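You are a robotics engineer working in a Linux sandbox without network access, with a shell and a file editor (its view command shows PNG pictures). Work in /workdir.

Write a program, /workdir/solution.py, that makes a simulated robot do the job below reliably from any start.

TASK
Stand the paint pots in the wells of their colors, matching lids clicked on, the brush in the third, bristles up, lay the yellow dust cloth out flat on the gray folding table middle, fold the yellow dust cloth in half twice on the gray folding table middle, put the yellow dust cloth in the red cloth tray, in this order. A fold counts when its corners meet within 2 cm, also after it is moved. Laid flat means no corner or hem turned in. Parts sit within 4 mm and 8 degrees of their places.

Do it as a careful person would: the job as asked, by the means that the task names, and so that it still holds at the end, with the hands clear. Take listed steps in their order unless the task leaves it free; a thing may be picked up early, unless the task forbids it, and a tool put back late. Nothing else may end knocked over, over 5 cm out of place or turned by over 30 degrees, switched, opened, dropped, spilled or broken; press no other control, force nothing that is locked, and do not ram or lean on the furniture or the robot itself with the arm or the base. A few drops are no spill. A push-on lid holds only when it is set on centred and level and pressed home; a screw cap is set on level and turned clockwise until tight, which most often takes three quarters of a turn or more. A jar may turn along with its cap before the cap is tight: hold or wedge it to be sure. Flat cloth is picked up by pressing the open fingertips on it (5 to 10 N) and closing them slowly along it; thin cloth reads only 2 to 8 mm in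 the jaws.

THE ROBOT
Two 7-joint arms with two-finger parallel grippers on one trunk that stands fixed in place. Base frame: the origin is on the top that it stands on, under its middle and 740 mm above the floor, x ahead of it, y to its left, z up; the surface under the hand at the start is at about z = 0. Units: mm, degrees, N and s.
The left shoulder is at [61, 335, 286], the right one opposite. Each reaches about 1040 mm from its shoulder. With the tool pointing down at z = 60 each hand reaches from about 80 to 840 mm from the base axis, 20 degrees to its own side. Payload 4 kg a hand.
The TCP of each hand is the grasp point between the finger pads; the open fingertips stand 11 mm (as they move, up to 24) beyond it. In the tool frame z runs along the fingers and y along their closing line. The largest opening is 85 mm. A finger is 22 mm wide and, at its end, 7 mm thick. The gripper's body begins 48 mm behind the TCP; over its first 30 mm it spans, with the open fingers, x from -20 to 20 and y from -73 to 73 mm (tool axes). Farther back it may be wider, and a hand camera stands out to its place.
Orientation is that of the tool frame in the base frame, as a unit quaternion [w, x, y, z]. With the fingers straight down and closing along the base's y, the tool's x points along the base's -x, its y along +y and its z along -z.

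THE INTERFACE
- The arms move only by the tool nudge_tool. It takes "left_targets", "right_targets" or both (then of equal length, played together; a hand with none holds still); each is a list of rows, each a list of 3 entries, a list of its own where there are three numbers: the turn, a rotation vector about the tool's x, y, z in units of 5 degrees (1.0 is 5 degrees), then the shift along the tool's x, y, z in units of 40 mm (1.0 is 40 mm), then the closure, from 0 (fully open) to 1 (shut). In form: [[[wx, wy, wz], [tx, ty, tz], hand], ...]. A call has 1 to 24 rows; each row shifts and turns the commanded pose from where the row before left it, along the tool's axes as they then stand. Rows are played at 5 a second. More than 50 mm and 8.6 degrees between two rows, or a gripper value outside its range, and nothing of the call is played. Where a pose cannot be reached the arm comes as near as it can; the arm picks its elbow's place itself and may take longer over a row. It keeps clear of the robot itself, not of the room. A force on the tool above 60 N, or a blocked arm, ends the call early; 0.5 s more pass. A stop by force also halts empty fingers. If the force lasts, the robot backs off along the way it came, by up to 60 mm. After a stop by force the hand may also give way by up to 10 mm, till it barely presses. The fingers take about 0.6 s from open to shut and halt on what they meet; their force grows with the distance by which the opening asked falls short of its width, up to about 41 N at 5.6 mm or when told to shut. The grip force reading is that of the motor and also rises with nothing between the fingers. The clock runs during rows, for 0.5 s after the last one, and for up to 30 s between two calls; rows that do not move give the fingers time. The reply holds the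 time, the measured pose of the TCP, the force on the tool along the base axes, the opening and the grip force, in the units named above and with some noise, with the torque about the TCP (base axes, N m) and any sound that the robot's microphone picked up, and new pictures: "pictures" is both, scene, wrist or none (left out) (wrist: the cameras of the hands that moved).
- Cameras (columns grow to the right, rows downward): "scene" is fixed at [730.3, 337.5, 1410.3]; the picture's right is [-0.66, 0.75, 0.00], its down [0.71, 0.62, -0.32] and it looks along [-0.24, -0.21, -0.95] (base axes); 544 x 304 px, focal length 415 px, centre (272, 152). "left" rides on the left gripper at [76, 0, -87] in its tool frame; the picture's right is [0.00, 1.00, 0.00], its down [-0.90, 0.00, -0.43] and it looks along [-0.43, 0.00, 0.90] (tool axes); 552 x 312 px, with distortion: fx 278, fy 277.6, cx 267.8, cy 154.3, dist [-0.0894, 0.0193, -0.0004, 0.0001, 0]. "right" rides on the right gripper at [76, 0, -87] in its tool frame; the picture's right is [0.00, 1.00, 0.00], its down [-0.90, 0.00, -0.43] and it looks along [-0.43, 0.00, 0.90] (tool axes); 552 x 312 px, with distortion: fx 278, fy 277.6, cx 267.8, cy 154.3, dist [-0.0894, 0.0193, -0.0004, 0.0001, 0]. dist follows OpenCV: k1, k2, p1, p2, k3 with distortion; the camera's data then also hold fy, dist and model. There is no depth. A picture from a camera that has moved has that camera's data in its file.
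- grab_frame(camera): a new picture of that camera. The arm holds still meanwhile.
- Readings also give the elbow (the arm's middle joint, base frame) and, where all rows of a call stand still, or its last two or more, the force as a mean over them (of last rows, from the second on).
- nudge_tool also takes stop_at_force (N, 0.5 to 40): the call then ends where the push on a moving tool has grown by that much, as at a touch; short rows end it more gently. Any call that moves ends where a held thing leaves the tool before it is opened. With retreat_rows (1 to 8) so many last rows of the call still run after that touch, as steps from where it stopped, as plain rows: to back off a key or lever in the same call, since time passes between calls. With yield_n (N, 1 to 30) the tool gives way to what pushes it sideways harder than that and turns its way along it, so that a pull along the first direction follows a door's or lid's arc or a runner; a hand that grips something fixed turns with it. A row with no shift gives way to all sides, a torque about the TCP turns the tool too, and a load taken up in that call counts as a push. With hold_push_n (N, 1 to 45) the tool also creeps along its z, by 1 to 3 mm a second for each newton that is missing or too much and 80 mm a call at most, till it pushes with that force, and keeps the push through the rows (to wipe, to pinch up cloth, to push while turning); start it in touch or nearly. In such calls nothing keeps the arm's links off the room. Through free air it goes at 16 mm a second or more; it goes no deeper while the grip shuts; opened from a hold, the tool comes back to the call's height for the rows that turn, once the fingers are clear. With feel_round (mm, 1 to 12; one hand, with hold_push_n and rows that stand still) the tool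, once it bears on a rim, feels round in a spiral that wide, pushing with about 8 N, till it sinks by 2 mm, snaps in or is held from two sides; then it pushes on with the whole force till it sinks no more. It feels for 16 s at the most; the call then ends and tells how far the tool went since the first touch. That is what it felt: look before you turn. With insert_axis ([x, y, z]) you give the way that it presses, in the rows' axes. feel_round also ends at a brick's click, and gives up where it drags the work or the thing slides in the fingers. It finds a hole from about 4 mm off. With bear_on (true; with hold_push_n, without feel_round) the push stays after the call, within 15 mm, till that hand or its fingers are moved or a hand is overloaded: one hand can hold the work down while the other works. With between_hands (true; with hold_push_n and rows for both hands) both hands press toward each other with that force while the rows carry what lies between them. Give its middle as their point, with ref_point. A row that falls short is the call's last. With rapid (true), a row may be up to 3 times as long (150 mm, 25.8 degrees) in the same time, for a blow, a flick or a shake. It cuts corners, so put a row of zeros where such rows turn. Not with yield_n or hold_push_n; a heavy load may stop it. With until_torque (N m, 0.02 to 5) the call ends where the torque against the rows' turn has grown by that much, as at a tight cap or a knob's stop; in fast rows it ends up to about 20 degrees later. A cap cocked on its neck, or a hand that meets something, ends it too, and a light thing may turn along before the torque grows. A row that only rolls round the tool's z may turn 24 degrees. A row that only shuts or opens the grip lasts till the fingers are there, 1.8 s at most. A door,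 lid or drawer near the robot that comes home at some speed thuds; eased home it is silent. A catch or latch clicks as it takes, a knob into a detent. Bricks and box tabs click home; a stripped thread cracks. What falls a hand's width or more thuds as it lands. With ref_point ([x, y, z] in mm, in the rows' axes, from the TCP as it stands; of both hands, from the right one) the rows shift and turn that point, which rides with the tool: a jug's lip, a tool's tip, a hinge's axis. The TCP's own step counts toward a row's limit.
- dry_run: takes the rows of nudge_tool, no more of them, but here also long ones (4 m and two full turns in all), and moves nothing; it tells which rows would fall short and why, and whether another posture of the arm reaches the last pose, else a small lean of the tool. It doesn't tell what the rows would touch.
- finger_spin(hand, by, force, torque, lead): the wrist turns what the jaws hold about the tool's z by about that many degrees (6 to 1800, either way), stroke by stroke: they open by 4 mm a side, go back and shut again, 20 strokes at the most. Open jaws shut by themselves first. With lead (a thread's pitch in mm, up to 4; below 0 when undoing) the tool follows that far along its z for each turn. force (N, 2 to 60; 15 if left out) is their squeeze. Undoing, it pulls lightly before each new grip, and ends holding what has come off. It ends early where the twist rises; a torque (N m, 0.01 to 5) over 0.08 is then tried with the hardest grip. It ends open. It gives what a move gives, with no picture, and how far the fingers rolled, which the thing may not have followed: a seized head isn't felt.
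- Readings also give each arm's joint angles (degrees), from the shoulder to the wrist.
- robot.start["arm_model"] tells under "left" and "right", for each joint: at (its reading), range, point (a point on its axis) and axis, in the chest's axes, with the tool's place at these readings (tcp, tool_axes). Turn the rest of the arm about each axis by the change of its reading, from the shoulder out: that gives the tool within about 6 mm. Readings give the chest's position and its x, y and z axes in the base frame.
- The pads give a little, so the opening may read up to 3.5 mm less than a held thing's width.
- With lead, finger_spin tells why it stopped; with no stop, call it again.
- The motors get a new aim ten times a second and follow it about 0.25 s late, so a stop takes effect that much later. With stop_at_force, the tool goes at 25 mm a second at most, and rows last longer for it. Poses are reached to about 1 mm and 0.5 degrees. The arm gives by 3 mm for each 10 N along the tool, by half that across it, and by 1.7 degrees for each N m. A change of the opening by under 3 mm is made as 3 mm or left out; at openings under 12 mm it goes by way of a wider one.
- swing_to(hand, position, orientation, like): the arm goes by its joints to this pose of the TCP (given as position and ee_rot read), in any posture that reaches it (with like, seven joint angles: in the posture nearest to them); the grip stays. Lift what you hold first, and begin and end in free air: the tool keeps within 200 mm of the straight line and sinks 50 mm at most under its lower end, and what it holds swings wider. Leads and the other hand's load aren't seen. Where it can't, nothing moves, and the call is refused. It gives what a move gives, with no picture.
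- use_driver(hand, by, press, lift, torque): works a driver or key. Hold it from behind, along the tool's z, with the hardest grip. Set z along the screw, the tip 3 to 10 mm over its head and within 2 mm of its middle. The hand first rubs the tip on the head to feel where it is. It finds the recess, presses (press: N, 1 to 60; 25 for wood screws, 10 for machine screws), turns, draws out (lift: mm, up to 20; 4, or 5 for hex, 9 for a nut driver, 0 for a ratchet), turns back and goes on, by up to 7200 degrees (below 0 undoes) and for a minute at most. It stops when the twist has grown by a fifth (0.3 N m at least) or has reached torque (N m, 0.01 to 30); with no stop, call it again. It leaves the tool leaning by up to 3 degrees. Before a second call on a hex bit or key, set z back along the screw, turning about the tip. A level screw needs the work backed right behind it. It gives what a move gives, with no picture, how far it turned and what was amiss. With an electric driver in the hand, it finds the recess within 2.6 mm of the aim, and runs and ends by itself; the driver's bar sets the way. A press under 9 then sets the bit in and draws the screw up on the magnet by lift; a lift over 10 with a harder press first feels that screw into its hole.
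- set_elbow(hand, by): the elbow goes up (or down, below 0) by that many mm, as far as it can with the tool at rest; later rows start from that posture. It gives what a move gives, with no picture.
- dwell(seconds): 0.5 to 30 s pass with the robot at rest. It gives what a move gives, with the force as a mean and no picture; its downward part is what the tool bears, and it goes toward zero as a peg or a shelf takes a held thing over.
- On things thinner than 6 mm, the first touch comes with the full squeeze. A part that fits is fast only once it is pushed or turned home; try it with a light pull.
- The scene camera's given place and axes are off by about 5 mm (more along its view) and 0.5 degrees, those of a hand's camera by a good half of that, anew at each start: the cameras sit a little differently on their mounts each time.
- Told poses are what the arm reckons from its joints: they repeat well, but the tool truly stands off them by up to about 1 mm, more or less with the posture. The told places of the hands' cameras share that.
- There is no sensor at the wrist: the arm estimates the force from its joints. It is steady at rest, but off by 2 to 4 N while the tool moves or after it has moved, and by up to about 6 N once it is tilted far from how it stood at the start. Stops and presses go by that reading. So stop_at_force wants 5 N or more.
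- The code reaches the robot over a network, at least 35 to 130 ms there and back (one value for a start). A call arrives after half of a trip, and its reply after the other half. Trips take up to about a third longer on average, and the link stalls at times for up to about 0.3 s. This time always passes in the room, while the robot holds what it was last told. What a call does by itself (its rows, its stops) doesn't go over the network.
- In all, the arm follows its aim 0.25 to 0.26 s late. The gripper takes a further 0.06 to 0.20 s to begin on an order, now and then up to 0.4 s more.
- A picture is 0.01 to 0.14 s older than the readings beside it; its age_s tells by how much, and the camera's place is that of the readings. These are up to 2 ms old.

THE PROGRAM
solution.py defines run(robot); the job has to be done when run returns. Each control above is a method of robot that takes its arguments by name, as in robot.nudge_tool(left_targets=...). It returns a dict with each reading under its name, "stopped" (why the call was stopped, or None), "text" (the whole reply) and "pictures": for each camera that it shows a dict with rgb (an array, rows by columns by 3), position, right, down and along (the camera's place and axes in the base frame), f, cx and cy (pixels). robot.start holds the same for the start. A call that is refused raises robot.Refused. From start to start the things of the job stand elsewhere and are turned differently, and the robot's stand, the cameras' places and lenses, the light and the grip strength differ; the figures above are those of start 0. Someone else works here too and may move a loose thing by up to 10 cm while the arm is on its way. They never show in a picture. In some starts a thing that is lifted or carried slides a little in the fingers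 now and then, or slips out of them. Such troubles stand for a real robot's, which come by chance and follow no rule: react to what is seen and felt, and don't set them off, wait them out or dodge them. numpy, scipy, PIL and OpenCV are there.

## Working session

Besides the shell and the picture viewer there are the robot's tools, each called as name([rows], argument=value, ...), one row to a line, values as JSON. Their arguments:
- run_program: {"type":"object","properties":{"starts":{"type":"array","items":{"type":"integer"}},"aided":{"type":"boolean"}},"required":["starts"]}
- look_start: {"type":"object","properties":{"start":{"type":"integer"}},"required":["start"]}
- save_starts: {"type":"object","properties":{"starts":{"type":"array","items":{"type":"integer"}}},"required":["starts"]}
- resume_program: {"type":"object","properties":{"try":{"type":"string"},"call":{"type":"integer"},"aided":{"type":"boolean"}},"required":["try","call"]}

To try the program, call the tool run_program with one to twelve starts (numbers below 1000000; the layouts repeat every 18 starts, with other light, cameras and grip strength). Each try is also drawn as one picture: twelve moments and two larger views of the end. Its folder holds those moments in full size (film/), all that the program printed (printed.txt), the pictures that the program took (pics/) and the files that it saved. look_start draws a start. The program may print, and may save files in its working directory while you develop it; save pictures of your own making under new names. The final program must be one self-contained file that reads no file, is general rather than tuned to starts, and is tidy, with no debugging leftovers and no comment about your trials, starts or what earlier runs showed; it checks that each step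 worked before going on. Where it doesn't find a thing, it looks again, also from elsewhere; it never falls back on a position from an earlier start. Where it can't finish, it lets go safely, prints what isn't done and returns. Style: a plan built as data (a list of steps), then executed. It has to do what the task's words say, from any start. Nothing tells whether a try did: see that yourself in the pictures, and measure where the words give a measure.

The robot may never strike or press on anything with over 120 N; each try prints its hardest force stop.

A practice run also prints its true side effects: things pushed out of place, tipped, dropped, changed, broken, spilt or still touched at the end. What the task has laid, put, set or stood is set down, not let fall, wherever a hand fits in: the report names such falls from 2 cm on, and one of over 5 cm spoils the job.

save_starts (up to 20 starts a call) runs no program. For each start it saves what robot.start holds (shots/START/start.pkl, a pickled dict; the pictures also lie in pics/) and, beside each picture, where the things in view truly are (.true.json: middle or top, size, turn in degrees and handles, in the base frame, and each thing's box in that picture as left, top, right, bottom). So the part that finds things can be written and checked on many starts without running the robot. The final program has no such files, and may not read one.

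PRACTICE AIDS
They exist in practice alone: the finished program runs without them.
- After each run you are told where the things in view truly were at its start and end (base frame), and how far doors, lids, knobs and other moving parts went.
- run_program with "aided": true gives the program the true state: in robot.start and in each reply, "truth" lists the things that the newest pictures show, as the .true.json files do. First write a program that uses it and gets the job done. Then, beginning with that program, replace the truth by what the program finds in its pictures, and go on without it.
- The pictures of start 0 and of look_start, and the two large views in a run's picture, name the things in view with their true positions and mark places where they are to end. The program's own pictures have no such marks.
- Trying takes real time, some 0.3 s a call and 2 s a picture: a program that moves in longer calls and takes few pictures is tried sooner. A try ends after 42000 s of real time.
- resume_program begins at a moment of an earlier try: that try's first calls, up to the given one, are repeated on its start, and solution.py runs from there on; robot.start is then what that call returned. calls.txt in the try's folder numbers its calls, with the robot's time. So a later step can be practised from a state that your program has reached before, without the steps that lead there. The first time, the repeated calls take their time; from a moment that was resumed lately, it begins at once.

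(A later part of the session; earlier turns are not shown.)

```bash
cd /workdir && wc -l src/*.py && cat build.sh
```

```text
   254 src/a_core.py
   319 src/b_plan.py
   183 src/c_sight.py
   280 src/d_things.py
    57 src/dev.py
    47 src/dev2.py
   375 src/e_parts.py
   104 src/f_sheet.py
   273 src/g_cloth.py
   260 src/h_work.py
    62 src/i_main.py
    94 src/x1.py
    77 src/x2.py
   127 src/x3.py
    85 src/x4.py
   135 src/x5.py
   183 src/x6.py
    17 src/x7.py
     6 src/x8.py
   127 src/x9.py
  3065 total
#!/bin/bash
# usage: build.sh [extra files...]
cd /workdir; cat src/[a-z]_*.py "$@" > solution.py; python3 -c "import ast;ast.parse(open('solution.py').read())"
```

```bash
cd /workdir && cat src/x9.py src/dev.py
```

```text
LIST = [12, 28, 48, 46, 84, 64, 120, 138, 156, 174, 192, 210]
def jaw_rows(path, widths, anchors=None, share=0.7):
    starts = path.ends(); w0 = starts[0][6]; prev = w0
    for w in widths:
        rows = []
        for i, p in enumerate(starts):
            q = moved(p, (0, 0) if anchors is None else anchors[i] * (w0 - w) / 2, opening=w)
            q[:3] -= axes_of(p)[:, 2] * (share * (tip_reach(prev) - tip_reach(w0)) + 0.02 * len(path.rows[path.hands[0]]) * np.sign(w0 - w) * 0)
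            rows.append(q)
        path.to(*rows); prev = w
    return path
def steps(a, b, size=4.0):
    n = max(1, int(abs(b - a) / size)); return list(np.linspace(a, b, n + 1)[1:])
def shut(b, hands, force, to=0.0, size=4.0):
    w0 = hands[0].aim[6]
    b.play(jaw_rows(Path(*hands), steps(w0, max(to, 10), size) + ([0.0] if to == 0 else [])), hold_push_n=force)
def unpinch(b, hands, width, force, anchors=None):
    path = jaw_rows(Path(*hands), [12.0] + steps(12, width, 6), anchors, 1.0)
    b.play(path, **(dict(hold_push_n=force) if force else {}))
def T_cloth(b, cams, tag):
    c = None
    for cam in cams:
        b.robot.tag = tag; r = b.robot.grab_frame(camera=cam); c = SHOTS[-1]['truth'].get('yellow dust cloth') or c
    if not c:
        b.robot.tag = tag; b.robot.grab_frame(camera='scene'); c = SHOTS[-1]['truth'].get('yellow dust cloth')
    return np.array(c['own_corners']), c
def dd(C, *pairs): return ' '.join(f'{i}{j}:{np.linalg.norm(C[i] - C[j]):.0f}' for i, j in pairs)
def ideal(C):
    """the flat rectangle, from corners 0 and 1 (never pinched) and the others"""
    u = unit(C[3, :2] + C[2, :2] - C[0, :2] - C[1, :2]); v = unit(C[1, :2] - C[0, :2]); n = across(v) * np.sign(across(v) @ u)
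    return np.array([C[0, :2], C[1, :2], C[1, :2] + n * 331, C[0, :2] + n * 331])
def experiment(robot):
    V = LIST.index(START) if START in LIST else 0
    b = Body(robot); sc = Scene(b); sc.survey(); W = ClothWork(sc); H = W.handler; sc.heap = []; W.near = sc.middle + (40, -30)
    w, centre = ((36, 22), (40, 26), (44, 31), (30, 21))[V % 4]; press = (4, 9, 0)[V // 4]
    log('RES variant', V, 'corner', w, centre, 'press', press)
    def see(h, tag):
        robot.tag = tag; s = W.see(h); c = SHOTS[-1]['truth']['yellow dust cloth']; return np.array(c['own_corners']), c, s
    def hold2(Q, op):
        Q = np.roll(Q, -int(apart(Q[1], Q[2]) > apart(Q[0], Q[1])), 0); a, e = Q[:2].mean(0), Q[2:].mean(0); line = unit(e - a)
        return Hold([Grip(xy, bearing(line) + 90, op, height=3.0, upright=6) for xy in (a + line * 14, e - line * 14)], apart(a, e) - 30, 137 - op / 2, op / 2 - 8, 165, lean=-40)
    def hold1(Q):
        h = W.fold_hold(Q); h.straight = 0; h.bias = (-2.0, (-2.0, 0.0, 2.0)[V % 3]); h.after = lambda half: H.ease(hold2(half, 85).grips)
        for g in h.grips: g.opening = (40, 54)[V % 2]
        h.drop = 165 - h.grips[0].opening / 2
        return h
    C, c, s = see(400, 'heap')
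    grips = []
    for k in (3, 2):
        near = min(s.corners(), key=lambda c: apart(c.xy, C[k])); inward = near.inward if apart(near.xy, C[k]) < 10 else bearing(s.centre - C[k, :2])
        log('RES corner', k, 'seen-true along', round((near.xy - C[k, :2]) @ heading(inward), 1), 'across', round((near.xy - C[k, :2]) @ heading(inward + 90), 1))
        grips.append(Grip(C[k, :2] + heading(inward) * centre, inward, w, 0))
    lead = centre * 0.707
    hold = Hold(grips, 273 - 2 * lead - 2, 331 - lead - w / 4, lead, 273, bearing(s.centre - C[2:, :2].mean(0)), after=lambda Q: H.ease(hold1(Q).grips))
    _, taken, flights, shape = H.plan(hold); hands = list(taken)
    for attempt in range(2):
        H.touch_down({h: flights[h][0] for h in hands}, 8); shut(b, hands, 8); b.play_out(Path(*hands).up(25, speed=80))
        C1, c = T_cloth(b, [h.side for h in hands], 'corner lifted'); log('RES cornergrip', [h.opening for h in hands], 'z', C1[[3, 2], 2])
        if min(h.opening for h in hands) > 0.8: break
        b.play(Path(*hands).up(-22, speed=80)); unpinch(b, hands, w, 4); b.play(Path(*hands).up(40)); C1, c = T_cloth(b, [h.side for h in hands], 'again')
        for h, k in zip(hands, (3, 2)): flights[h][0, :2] += C1[k, :2] - C[k, :2] + heading(taken[h][0].heading) * 3
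    keys = np.array([flights[h][1:] for h in hands]); slack = keys.copy(); line = keys[0, :, :2] - keys[1, :, :2]; line /= np.linalg.norm(line, axis=1, keepdims=True)
    slack[0, 1:5, :2] -= line[1:5] * 22; slack[1, 1:5, :2] += line[1:5] * 22
    b.play_out(Path(*hands).through(slack[:, :1], 150).through(slack[:, 1:5], 200))
    gap = lambda: apart(tip_of(hands[0].pose), tip_of(hands[1].pose)); g0 = gap(); sp = (8, 12, 18)[V % 3]
    st = b.play(Path(*hands).to(moved(hands[0].aim, line[4] * 38), moved(hands[1].aim, -line[4] * 38), speed=sp), stop_at_force=6)
    log('RES stretch speed', sp, 'from', round(g0), 'to', round(gap()), 'planned', round(hold.span), [h.force.round(1).tolist() for h in hands], [h.opening for h in hands], (st or '')[:60])
    b.play_out(Path(*hands).through(keys[:, 4:6], 100).wait(1))
    course = unit(shape[0] - shape[3])
    b.play_out(Path(*hands).through(keys[:, 6:8], 150).through(keys[:, 8:], 90).to(*[moved(k[-1], course * 12, -13 + abs(k[-1, 4:6]).max() * 0.17) for k in keys], speed=50))
    if press: b.play(Path(*hands).wait(3), hold_push_n=press)
    anchors = [axes_of(h.aim)[:2, 1] * -np.sign(axes_of(h.aim)[:2, 1] @ course) for h in hands]
    unpinch(b, hands, w + 2, press, anchors)
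    C1, c = T_cloth(b, [h.side for h in hands], 'unpinched')
    b.play_out(Path(*hands).up(26, speed=90)); C2, c2 = T_cloth(b, [h.side for h in hands], 'unpinched up')
    b.play_out(Path(*hands).grip(0, 2).up(-23, speed=70)); b.play(Path(*hands).wait(7), hold_push_n=15); b.play_out(Path(*hands).up(30, speed=90))
    C3, c3 = T_cloth(b, [h.side for h in hands], 'patted'); b.play_out(Path(*hands).up(70))
    for tag, X, k in (('unpinched', C1, c), ('up', C2, c2), ('patted', C3, c3)): log('RES', tag, dd(X, (0, 3), (1, 2), (2, 3), (0, 1)), 'z', X[:, 2], 'top', k['top_z'], k['lies_open'])
    W.near = shape.mean(0); C, c, s = see(480, 'flat'); log('RES flaws', *s.flaws(CLOTH))
    F = ideal(C); plan = H.plan(hold1(F))
    if not plan: return log('RES no plan for fold 1')
    _, taken, flights, shape = plan; hands = list(taken); keys = np.array([flights[h][1:] for h in hands])
    H.touch_down({h: flights[h][0] for h in hands}, 8); shut(b, hands, 8); b.play_out(Path(*hands).up(25, speed=80)); log('RES grip1', [h.opening for h in hands])
    b.play_out(Path(*hands).through(keys[:, :1], 130).through(keys[:, 1:6], 190).wait(4)); b.play_out(Path(*hands).through(keys[:, 6:8], 150).through(keys[:, 8:], 90)); H.let_go(hands)
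    W.near = shape.mean(0); C, c, s = see(380, 'half'); course = unit(shape[0] - shape[3]); frame = np.c_[course, across(course)]
    mid = np.mean([g.xy for g, _ in taken.values()], 0); turn = wrap(bearing(course) - bearing(across(taken[hands[0]][0].xy - mid)), 180); before = spun(course, -turn)
    low = (3, 2) if (F[3] - F[0]) @ before > 0 else (0, 1); top = (3 - low[0], 3 - low[1])
    log('RES fold1 skew', (-2, 0, 2)[V % 3], 'course', round(bearing(course)), 'low', low, 'low-top (ahead,left)', [((C[i, :2] - C[j, :2]) @ frame).round().tolist() for i, j in zip(low, top)], 'z', C[:, 2], 'top', c['top_z'])
    kinds = 'abcdefgh'; order = [kinds[(V + 3 * k + V // 8) % 8] for k in range(3)] + ['bcad'[V % 4]]
    for n, kind in enumerate(order):
        op = dict(a=54, b=85, c=85, d=54, e=85, f=70, g=40, h=24)[kind]
        K = [(C[0, :2] + C[3, :2]) / 2, (C[1, :2] + C[2, :2]) / 2]; wd = unit(across(K[1] - K[0])); wd *= np.sign(course @ wd)
        S = np.array([K[0], K[1], K[1] + wd * 165, K[0] + wd * 165]); hold = hold2(S, op); plan = H.plan(hold)
        if not plan: return log('RES no plan for fold 2')
        _, taken, flights, shape2 = plan; hands = list(taken); keys = np.array([flights[h][1:] for h in hands]); cams = [h.side for h in hands]
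        lows = {h: flights[h][0] for h in hands}; t0 = b.reply['clock']
        if n == 0: b.travel({h: moved(p, dz=SAFE_HEIGHT) for h, p in lows.items()})
        else: b.play_out(Path(*hands).to(*[moved(p, dz=45) for p in lows.values()]))
        b.play_out(Path(*hands).to(*[moved(p, dz=14) for p in lows.values()]))
        def down(hs):
            b.play_out(Path(*hs).to(*[moved(lows[h], dz=1) for h in hs], rows=2)); b.play(Path(*hs).wait(3), hold_push_n=8)
        if kind in 'de':
            down(hands[1:]); shut(b, hands[1:], 8); b.play_out(Path(hands[1]).up(25, speed=80)); T_cloth(b, cams[:1], 'pre-ridge')
            down(hands[:1]); shut(b, hands[:1], 8); b.play_out(Path(hands[1]).up(-24, speed=80))
        else:
            down(hands)
            if kind in 'cgh':
                shut(b, hands, 8, dict(c=50.0, g=0.0, h=0.0)[kind]); again = dict(c=72.0, g=34.0, h=32.0)[kind]; w1 = hands[0].aim[6]
                b.play_out(Path(*hands).up(7, speed=60).to(*[moved(h.aim, dz=7 + tip_reach(again) - tip_reach(w1), opening=again) for h in hands], rows=2))
                b.play_out(Path(*hands).up(-6, speed=40)); b.play(Path(*hands).wait(3), hold_push_n=8)
            shut(b, hands, 8)
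        o1 = [h.opening for h in hands]; C1, c1 = T_cloth(b, cams, f'shut {kind}')
        b.play_out(Path(*hands).up(30, speed=70)); o2 = [h.opening for h in hands]; C2, c2 = T_cloth(b, cams[:1], f'lifted {kind}')
        e = unit(K[1] - K[0]); mv = lambda X: ((X[:, :2] - C[:, :2]) @ e).round().astype(int)[[*top, *low]].tolist()
        log('RES try', n, kind, 'shut', o1, 'top', c1['top_z'], 'moved(top,low)', mv(C1), '| lifted', o2, mv(C2), 't', round(b.reply['clock'] - t0))
        if n < 3:
            b.play_out(Path(*hands).up(-29, speed=60)); b.play(Path(*hands).wait(2), hold_push_n=6)
            unpinch(b, hands, min(85, op + dict(c=0, g=30, h=30).get(kind, 2)), 6); b.play_out(Path(*hands).up(40, speed=100))
            C, c = T_cloth(b, cams[:1], 'undone'); log('RES undone', dd(C, (0, 1), (2, 3), (0, 3), (1, 2)), 'top', c['top_z'])
    b.play_out(Path(*hands).through(keys[:, :1], 130).through(keys[:, 1:6], 190).wait(4)); C1, c = T_cloth(b, cams, 'hang2'); o = [h.opening for h in hands]
    b.play_out(Path(*hands).through(keys[:, 6:8], 130).through(keys[:, 8:], 80)); course = unit(shape2[0] - shape2[3])
    b.play_out(Path(*hands).grip(36, 2).wait(1).to(*[moved(h.aim, course * 40, 30, 36) for h in hands], speed=80).up(80))
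    W.near = shape2.mean(0); C, c, s = see(280, 'quarter'); D = (C[:, :2] - C[:, :2].mean(0)) @ np.c_[course, across(course)]
    log('RES fold2', order[-1], o, 'spread', round(max(np.linalg.norm(p - q) for p in C for q in C)), 'ahead', D[:, 0].round(), 'left', D[:, 1].round(), 'z', C[:, 2], 'top', c['top_z'], 'flaws', *s.flaws(QUARTER))
def run(robot):
    try: experiment(spied(robot))
    except Exception: log('RES CRASH', traceback.format_exc()); _print('CRASH')

# ---------------------------------------------------------------- DEV
import pickle, time, os, sys, traceback
np.set_printoptions(precision=1, suppress=True, linewidth=200)
_play, _swing = Body.play, Body.swing
START = int(os.getcwd().split('start')[-1].split('_')[0]) if 'start' in os.getcwd().split('/')[-1] else -1
def log(*a):
    with open('log.txt', 'a') as f: _print(*a, file=f)
_print = print
def print(*a):
    log('PRINT', *a); _print(*a)
def _state(self, h, want):
    log('    ', h.side[0], ' '.join(f'{v:.1f}' for v in h.pose), '| err', ' '.join(f'{v:.1f}' for v in (h.pose - want)[:4]), '| F', ' '.join(f'{v:.1f}' for v in h.force), '| q', *np.degrees(h.joints).round().astype(int))
def _text(self):
    extra = [l for l in self.reply['text'].split('\n') if not l.startswith(('left', 'right', 'chest', 'clock', 'stopped', 'stops so'))]
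    if extra: log('     TEXT', extra)
def _who(n=2):
    f, names = sys._getframe(n), []
    while f and len(names) < 3: names.append(f.f_code.co_name); f = f.f_back
    return '<'.join(names)
def _logged(self, path, **o):
    t = time.time(); want = dict(zip(path.hands, path.ends()))
    r = _play(self, path, **o)
    log(f"[{self.reply['clock']:.1f}] {_who()} rows {len(path.rows[path.hands[0]])-1} real {time.time()-t:.0f} {o or ''} {(r or '')[:110]}")
    for h in path.hands: _state(self, h, want[h])
    _text(self)
    return r
def _swung(self, hand, goal):
    t = time.time(); r = _swing(self, hand, goal)
    log(f"[{self.reply['clock']:.1f}] SWING real {time.time()-t:.0f} {r or ''}"); _state(self, hand, goal); _text(self)
    return r
_elbow = Body.right_elbow
def _elbowed(self, hand):
    q = hand.joints.copy(); t = self.reply['clock']; _elbow(self, hand)
    if t != self.reply['clock']: log(f"[{self.reply['clock']:.1f}] ELBOW from", np.degrees(q).round()); _state(self, hand, hand.aim); _text(self)
Body.play, Body.swing, Body.right_elbow = _logged, _swung, _elbowed
SHOTS = []
class Spy:
    """keeps every picture with the truth beside it"""
    def __init__(self, robot): self.r = robot; self.scene = None; self.tag = ''
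    def __getattr__(self, n): return getattr(self.r, n)
    def grab_frame(self, camera):
        r = self.r.grab_frame(camera=camera); T = {t['name']: t for t in r.get('truth', [])}; sc = self.scene
        sh = dict(n=len(SHOTS), tag=self.tag or _who(3), camera=camera, pic=r['pictures'][camera], truth=T, opening={h.side: h.opening for h in sc.body.hands}, poses={h.side: h.pose.copy() for h in sc.body.hands},
                  mount=sc.mount.copy(), gray=sc.gray, pose=sc.hand.pose.copy(), clock=sc.body.reply['clock'])
        SHOTS.append(dict(truth=T, tag=sh['tag'])); self.tag = ''
        with open('shots.pk', 'ab') as f: pickle.dump(sh, f)
        c = T.get('yellow dust cloth')
        log('SHOT', sh['n'], sh['tag'], *(('CLOTH', np.array(c['own_corners']).astype(int).tolist(), 'open', c['lies_open'], 'top', c['top_z']) if c else ()))
        return r
def spied(robot):
    spy = Spy(robot); init = Scene.__init__
    def __init__(self, body): init(self, body); spy.scene = self
    Scene.__init__ = __init__
    return spy
def last(name):
    return next((s['truth'][name] for s in SHOTS[::-1] if name in s['truth']), None)
```

```bash
cd /workdir && cat src/g_cloth.py
```

```text
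# ---------------------------------------------------------------- handling the cloth
# Most moves with the cloth are of one kind: pinch it, let it hang, glide it onto the table and let go.
# Held by two corners it spreads out. Held by the ends of its middle line it falls in half, corner on corner.

MIDDLE_SIZE = 400.0
ROBOT_BLOCKS = [block((0, 0), (0, 0), 50, 60), block((0, 0), (42, 0), 32, 110),
                block((61, 335), (61, 335), 54, 300), block((61, -335), (61, -335), 54, 300)]


@dataclasses.dataclass
class Grip:
    """A place to pinch: the fingers close along the heading, give or take the play in degrees."""
    xy: np.ndarray
    heading: float
    opening: float
    play: float = 0.0
    height: float = 2.0
    scoop: bool = False         # the finger ahead stands still, and the other comes to it
    upright: float = 12.0       # the lean that costs one

    @property
    def held(self):
        return self.xy + heading(self.heading) * self.opening / 2 * self.scoop

    def stroke(self, low, opening):
        """The pose at this opening of a scoop that began in the pose low."""
        ahead = heading(self.heading)
        roll = math.degrees(math.asin(min(0.45, self.height / (opening + 7))))
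        c, s = heading(roll)
        z = max(self.height, (opening + 7) * s) - s * opening / 2
        side = across(ahead)
        return tip_pose(self.held - ahead * c * opening / 2, z, low[3], side * (low[4:6] @ side) + ahead * roll, opening)


@dataclasses.dataclass
class Hold:
    """How the cloth hangs from its grips, and how it is to lie behind them when it has landed."""
    grips: list
    span: float                 # between the hands when the cloth is taut
    drop: float                 # from the fingertips down to the hem
    lead: float                 # of the cloth ahead of the hands
    width: float
    body: float = None          # held by an edge or a corner: the heading from there into the cloth
    lean: float = 0.0           # of the fingers, as they let go
    bias: tuple = (0.0, 0.0)    # of the pinches, forward and to the left's advantage
    straight: float = 0.0       # the cost of landing 30 degrees off the robot's forward direction
    stray: float = 25.0         # the cost of landing wholly outside the table's middle
    after: object = None        # from the landed cloth's corners to the cost of what comes next

    @property
    def glide(self):
        """Distances ahead and heights of the fingertips that lay the cloth out behind them, hem first."""
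        drop = self.drop
        return np.array([(0, drop + 18), (70, drop - 22), (drop / 2 + 58, drop / 2), (drop + 14, 32), (drop + 36, 18)])


class ClothHandler:
    """Plans and makes single moves with the cloth."""

    def __init__(self, scene):
        self.scene, self.body = scene, scene.body

    @staticmethod
    def pinch_ways(hand, grip):
        """The ways down onto a grip, with their costs."""
        ways, costs = [], []
        for turn in (0.0, -grip.play, grip.play)[:3 if grip.play else 1]:
            for yaw in hand.yaws(grip.xy, grip.heading + 90 + turn):
                for lean in (0, -4, 4, -10, 10, -20, 20):
                    low = tip_pose(grip.xy + heading(yaw) * lean * 0.4, grip.height + abs(lean) * 0.17, yaw,
                                   heading(yaw) * lean, grip.opening)
                    if grip.scoop:
                        low = moved(grip.stroke(low, grip.opening), dz=abs(lean) * 0.17)
                    ways.append([moved(low, dz=SAFE_HEIGHT), moved(low, dz=40), low])
                    costs.append((turn / 30) ** 2 + (lean / grip.upright) ** 2)
        return np.array(ways), np.array(costs)

    def pinches(self, grips, keep=3):
        """The cheapest ways to take the grips, no two of them alike in their wrists' turns: (cost, {hand: (grip, pose)})."""
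        found = []
        for hands in itertools.permutations(self.body.hands, len(grips)):
            options = [self.pinch_ways(hand, grip) for hand, grip in zip(hands, grips)]
            trials = [Rehearsal(hand, ways, self.body.blocks(), steps=1) for hand, (ways, _) in zip(hands, options)]
            costs = [trial.cost + extra for trial, (_, extra) in zip(trials, options)]
            picks = np.array(list(itertools.product(*[np.argsort(cost)[:10] for cost in costs])))
            total = sum(cost[pick] for cost, pick in zip(costs, picks.T))
            if len(hands) == 2:
                gaps = gap_between(trials[0].balls[picks[:, 0]], COARSE_RADII, trials[1].balls[picks[:, 1]], COARSE_RADII)
                total = total + 2 * squeeze(gaps.min(1), 10, 45)
            seen = []
            for i in np.argsort(total):
                lows = np.array([trial.ways[pick, -1] for trial, pick in zip(trials, picks[i])])
                if total[i] < FORBIDDEN and all(abs(lows[:, 3] - other).max() > 90 for other in seen):
                    seen.append(lows[:, 3])
                    found.append((float(total[i]), dict(zip(hands, zip(grips, lows)))))
        return sorted(found, key=lambda option: option[0])[:keep]

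    def ease(self, grips):
        """The cost of taking these grips."""
        return min([FORBIDDEN] + [cost for cost, _ in self.pinches(grips, 1)])

    def outside(self, corners):
        """The share of a rectangle that lies outside the table's middle."""
        u, v = (share.reshape(-1, 1) for share in np.meshgrid(*[np.linspace(0.03, 0.97, 12)] * 2))
        points = corners[..., :1, :] + u * (corners[..., 1:2, :] - corners[..., :1, :]) \
            + v * (corners[..., 3:, :] - corners[..., :1, :])
        return np.clip((abs(points - self.scene.middle).max(-1) - MIDDLE_SIZE / 2) / 24 + 0.5, 0, 1).mean(-1)

    def room(self, points):
        """How far these places on the table are from the robot and from all that stands there."""
        return plan_gap(points, np.array(ROBOT_BLOCKS + self.body.things())).min(-1)

    def landings(self, hold):
        """Places to land the cloth on: rows of cost, the hands' last x and y, and their course; and the cloth's corners."""
        length, run = hold.drop + hold.lead, hold.glide[-1, 0]
        shifts = np.array([(x, y) for x in range(-40, 161, 20) for y in range(-120, 121, 30)], float)
        centres = self.scene.middle + shifts
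        swept = np.array([(u, v) for u in np.linspace(-run, 15, 9) for v in np.linspace(-0.5, 0.5, 9) * hold.width])
        rows, corners = [], []
        for course in range(-180, 180, 15):
            ends = centres + heading(course) * (length / 2 - hold.lead)
            shapes = centres[:, None] + rectangle((0, 0), course, length, hold.width)
            cost = hold.stray * self.outside(shapes) + (shifts ** 2).sum(1) / 130 ** 2 + hold.straight * (course / 30) ** 2 \
                + 2 * squeeze(self.room(ends[:, None] + spun(swept, course)).min(1), 4, 25)
            best = np.argsort(cost)[[0, 1, 2, 4, 7, 11, 17, 25]]
            rows.append(np.c_[cost[best], ends[best], np.full(len(best), course)]), corners.append(shapes[best])
        rows, corners = np.vstack(rows), np.vstack(corners)
        return rows[rows[:, 0] < FORBIDDEN], corners[rows[:, 0] < FORBIDDEN]

    @staticmethod
    def flights(hold, taken, ends, courses):
        """For each landing, each hand's keys from the pinch to the end of the glide, and how far the cloth turns."""
        glide, places = hold.glide, np.array([grip.xy for grip, _ in taken.values()])
        centre = places.mean(0)
        line = bearing(places[0] - places[-1]) if len(places) == 2 else hold.body + 90
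        if hold.body is None:
            turns = wrap(courses - line - 90, 180)
        else:
            ahead = line + 90 + 180 * (abs(wrap(line + 90 - hold.body)) < 90)
            turns = wrap(courses - ahead)
        onward, before = (np.array([heading(angle) for angle in angles]) for angles in (courses, courses - turns))
        shares = np.r_[0, 0, 0.33, 0.67, [1] * (1 + len(glide))]
        flights = {}
        for (hand, (grip, low)), side in zip(taken.items(), (1, -1) if len(places) == 2 else (0,)):
            half = np.array([[heading(line + turn * share) * side for share in shares] for turn in turns])
            keys = np.zeros(half.shape[:2] + (7,))
            keys[:, :, :2] = centre + (ends - onward * glide[-1, 0] - centre)[:, None] * shares[:, None] + half * hold.span / 2
            keys[:, 5:, :2] += onward[:, None] * glide[:, :1]
            keys[:, 0, :2] = grip.xy
            keys[:, :, 2] = np.r_[min(110.0, hold.drop / 2), [hold.drop + 45] * 4, glide[:, 1]]
            twist = 0.0
            if hold.body is not None and side:
                twist = wrap(bearing(-heading(line) * side - heading(ahead)) - grip.heading)
            keys[:, :, 3] = low[3] + turns[:, None] * shares + twist * np.r_[0, 0.5, [1] * (3 + len(glide))]
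            flights[hand] = keys
        wishes = onward[:, None] * hold.lean * np.r_[[0] * (2 + len(glide)), 0.4, 0.9, 1][:, None]
        leans = easy_leans({hand: keys[:, :, :3].reshape(-1, 3) for hand, keys in flights.items()}, wishes.reshape(-1, 2))
        for hand, (grip, low) in taken.items():
            keys = flights[hand]
            keys[:, :, 4:6] = leans[hand].reshape(wishes.shape)
            keys[:, 0, 4:6] = (keys[:, 0, 4:6] + low[4:6]) / 2
            flights[hand] = np.concatenate([np.tile(low, (len(turns), 1, 1)), by_tips(keys)], 1)
            on_left = np.sign(before @ across(centre - grip.xy))
            flights[hand][:, :2, :2] += (before * (hold.bias[0] + hold.bias[1] * on_left[:, None]))[:, None]
        return flights, turns

    def plan(self, hold):
        """The best pinch and flight for a hold: (cost, the pinch, each hand's keys, the landed cloth's corners)."""
        pinches, options = self.pinches(hold.grips), []
        rows, shapes = self.landings(hold) if pinches else ((), ())
        for cost, taken in pinches if len(rows) else ():
            flights, turns = self.flights(hold, taken, rows[:, 1:3], rows[:, 3])
            total = cost + rows[:, 0] + (turns / 120) ** 2
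            easy = np.ones(len(rows), bool)
            for hand, keys in flights.items():
                azimuth = np.degrees(np.arctan2(*(keys[:, :, 1::-1] - hand.model.shoulder[1::-1]).transpose(2, 0, 1)))
                easy &= abs(keys[:, :, 3] - azimuth).max(1) < 185
            picks = np.flatnonzero(easy)[np.argsort(total[easy])[:48]]
            if len(picks):
                rated = total[picks] + self.body.rate({hand: keys[picks] for hand, keys in flights.items()})
                options += [(value, total[i], taken, {hand: keys[i] for hand, keys in flights.items()}, shapes[i])
                            for value, i in zip(rated, picks)]
        options.sort(key=lambda option: option[0])
        for i, (_, cost, taken, flights, shape) in enumerate(options[:3] if options and options[0][0] >= FORBIDDEN else ()):
            value, flights = self.body.polish(flights, np.r_[[0.02] * (len(hold.glide) + 4), 0.1, 0.3])
            options[i] = (cost + value, cost, taken, flights, shape)
        best, tried = None, []
        for value, _, taken, flights, shape in sorted(options, key=lambda option: option[0]):
            if value >= FORBIDDEN or len(tried) == 16 or best and value >= best[0] - 0.3:
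                break
            if all(abs(shape - other).max() > 45 for other in tried):
                tried.append(shape)
                value += min(FORBIDDEN / 2, hold.after(shape)) if hold.after else 0
                if not best or value < best[0]:
                    best = (value, taken, flights, shape)
        return best

    def touch_down(self, lows, force):
        """Sets the fingertips on the cloth in these poses, one for each hand."""
        body = self.body
        body.travel({hand: moved(low, dz=SAFE_HEIGHT) for hand, low in lows.items()})
        body.play_out(Path(*lows).to(*[moved(low, dz=14) for low in lows.values()])
                      .to(*[moved(low, dz=1) for low in lows.values()], rows=2))
        body.play(Path(*lows).wait(4), hold_push_n=force)

    def pinch(self, taken, flights):
        """Pinches the cloth up and lifts it a little; gives the thickness that each hand holds."""
        body, hands = self.body, list(taken)
        grips, lows = [grip for grip, _ in taken.values()], [flights[hand][0] for hand in hands]
        self.touch_down(dict(zip(hands, lows)), 7)
        path = Path(*hands)
        if grips[0].scoop:
            for opening in np.arange(grips[0].opening - 3.5, 6, -3.5):
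                path.to(*[grip.stroke(low, opening) + moved(hand.aim - low, opening=0)
                          for hand, grip, low in zip(hands, grips, lows)])
        else:
            path.grip(14, 2)
        body.play(path.grip(0), hold_push_n=7)
        body.play_out(Path(*hands).up(25, speed=60))
        return np.array([hand.opening for hand in hands])

    def let_go(self, hands, opening=44.0):
        self.body.play_out(Path(*hands).grip(opening, 2).wait(2).up(40, speed=110).up(70))

    def lay(self, plan):
        """Pinches the cloth, lets it hang and glides it onto the table; tells whether the pinch took."""
        _, taken, flights, _ = plan
        hands, keys = list(flights), [way[1:] for way in flights.values()]
        took = self.pinch(taken, flights).min() > 0.8
        if took:
            self.body.play_out(Path(*hands).through([k[:1] for k in keys], 130).through([k[1:6] for k in keys], 190).wait(4))
            self.body.play_out(Path(*hands).through([k[6:8] for k in keys], 150).through([k[8:] for k in keys], 90))
        else:
            self.body.play_out(Path(*hands).up(-15, speed=60))
        self.let_go(hands)
        return took

    def pat(self, spots, outward, height=2.0):
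        """Presses creases flat with the shut fingertips, spot after spot, each time coming down outward."""
        for _, taken in self.pinches([Grip(spots[-1], bearing(outward), 0.0, 25, height, upright=8)], 1):
            (hand, (_, low)), = taken.items()
            lows = [moved(low, spot - spots[-1]) for spot in spots]
            self.body.travel({hand: moved(lows[0], -outward * 25, 90)})
            path = Path(hand).to(moved(lows[0], -outward * 25, 24))
            for low in lows:
                self.body.play_out(path.to(moved(low, dz=3), speed=60))
                self.body.play(Path(hand).wait(self.PAT_ROWS), hold_push_n=self.PAT_FORCE)
                path = Path(hand).to(moved(low, dz=10))
            self.body.play_out(path.up(90))

    PAT_ROWS, PAT_FORCE = 8, 15

    def drag(self, corners, goal):
        """Slides a folded cloth, with the open fingertips pressed on its middle, till its corners lie at the goal."""
        hand, start, end = self.body.left, corners.mean(0), goal.mean(0)
        diagonal = bearing(corners[3] - corners[1])
        shares, ways, costs = np.linspace(0, 1, 7), [], []
        for bow, late, yaw, lean in itertools.product((0, 0.1, 0.2, -0.1), (0.0, 0.35), hand.yaws(start, diagonal + 90),
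                                                      (0, -8, 8)):
            places = start + np.outer(shares, end - start) + np.outer(np.sin(np.pi * shares ** 0.7), across(end - start) * bow)
            turns = wrap(bearing(goal[3] - goal[1]) - diagonal) * np.clip((shares - late) / 0.6, 0, 1)
            room = self.room(np.array([place + spun(corners - start, turn) for place, turn in zip(places, turns)]))
            ways.append([tip_pose(place, 7, yaw + turn, heading(yaw + turn) * lean, 80) for place, turn in zip(places, turns)])
            costs.append(abs(bow) * 8 + abs(lean) / 4 + late + 3 * np.minimum(squeeze(room[1:].min(), 0, 30), 20))
        costs = self.body.rate({hand: np.array(ways)}) + costs
        if costs.min() >= FORBIDDEN:
            raise Trouble("no way to slide the cloth")
        way = np.array(ways[np.argmin(costs)])
        self.touch_down({hand: way[0]}, 9)
        self.body.play(Path(hand).through([way[1:] + np.eye(7)[2] * (hand.aim[2] - way[0, 2])], 90).wait(1), hold_push_n=9)
        self.body.play_out(Path(hand).up(30, speed=80).up(70))
```

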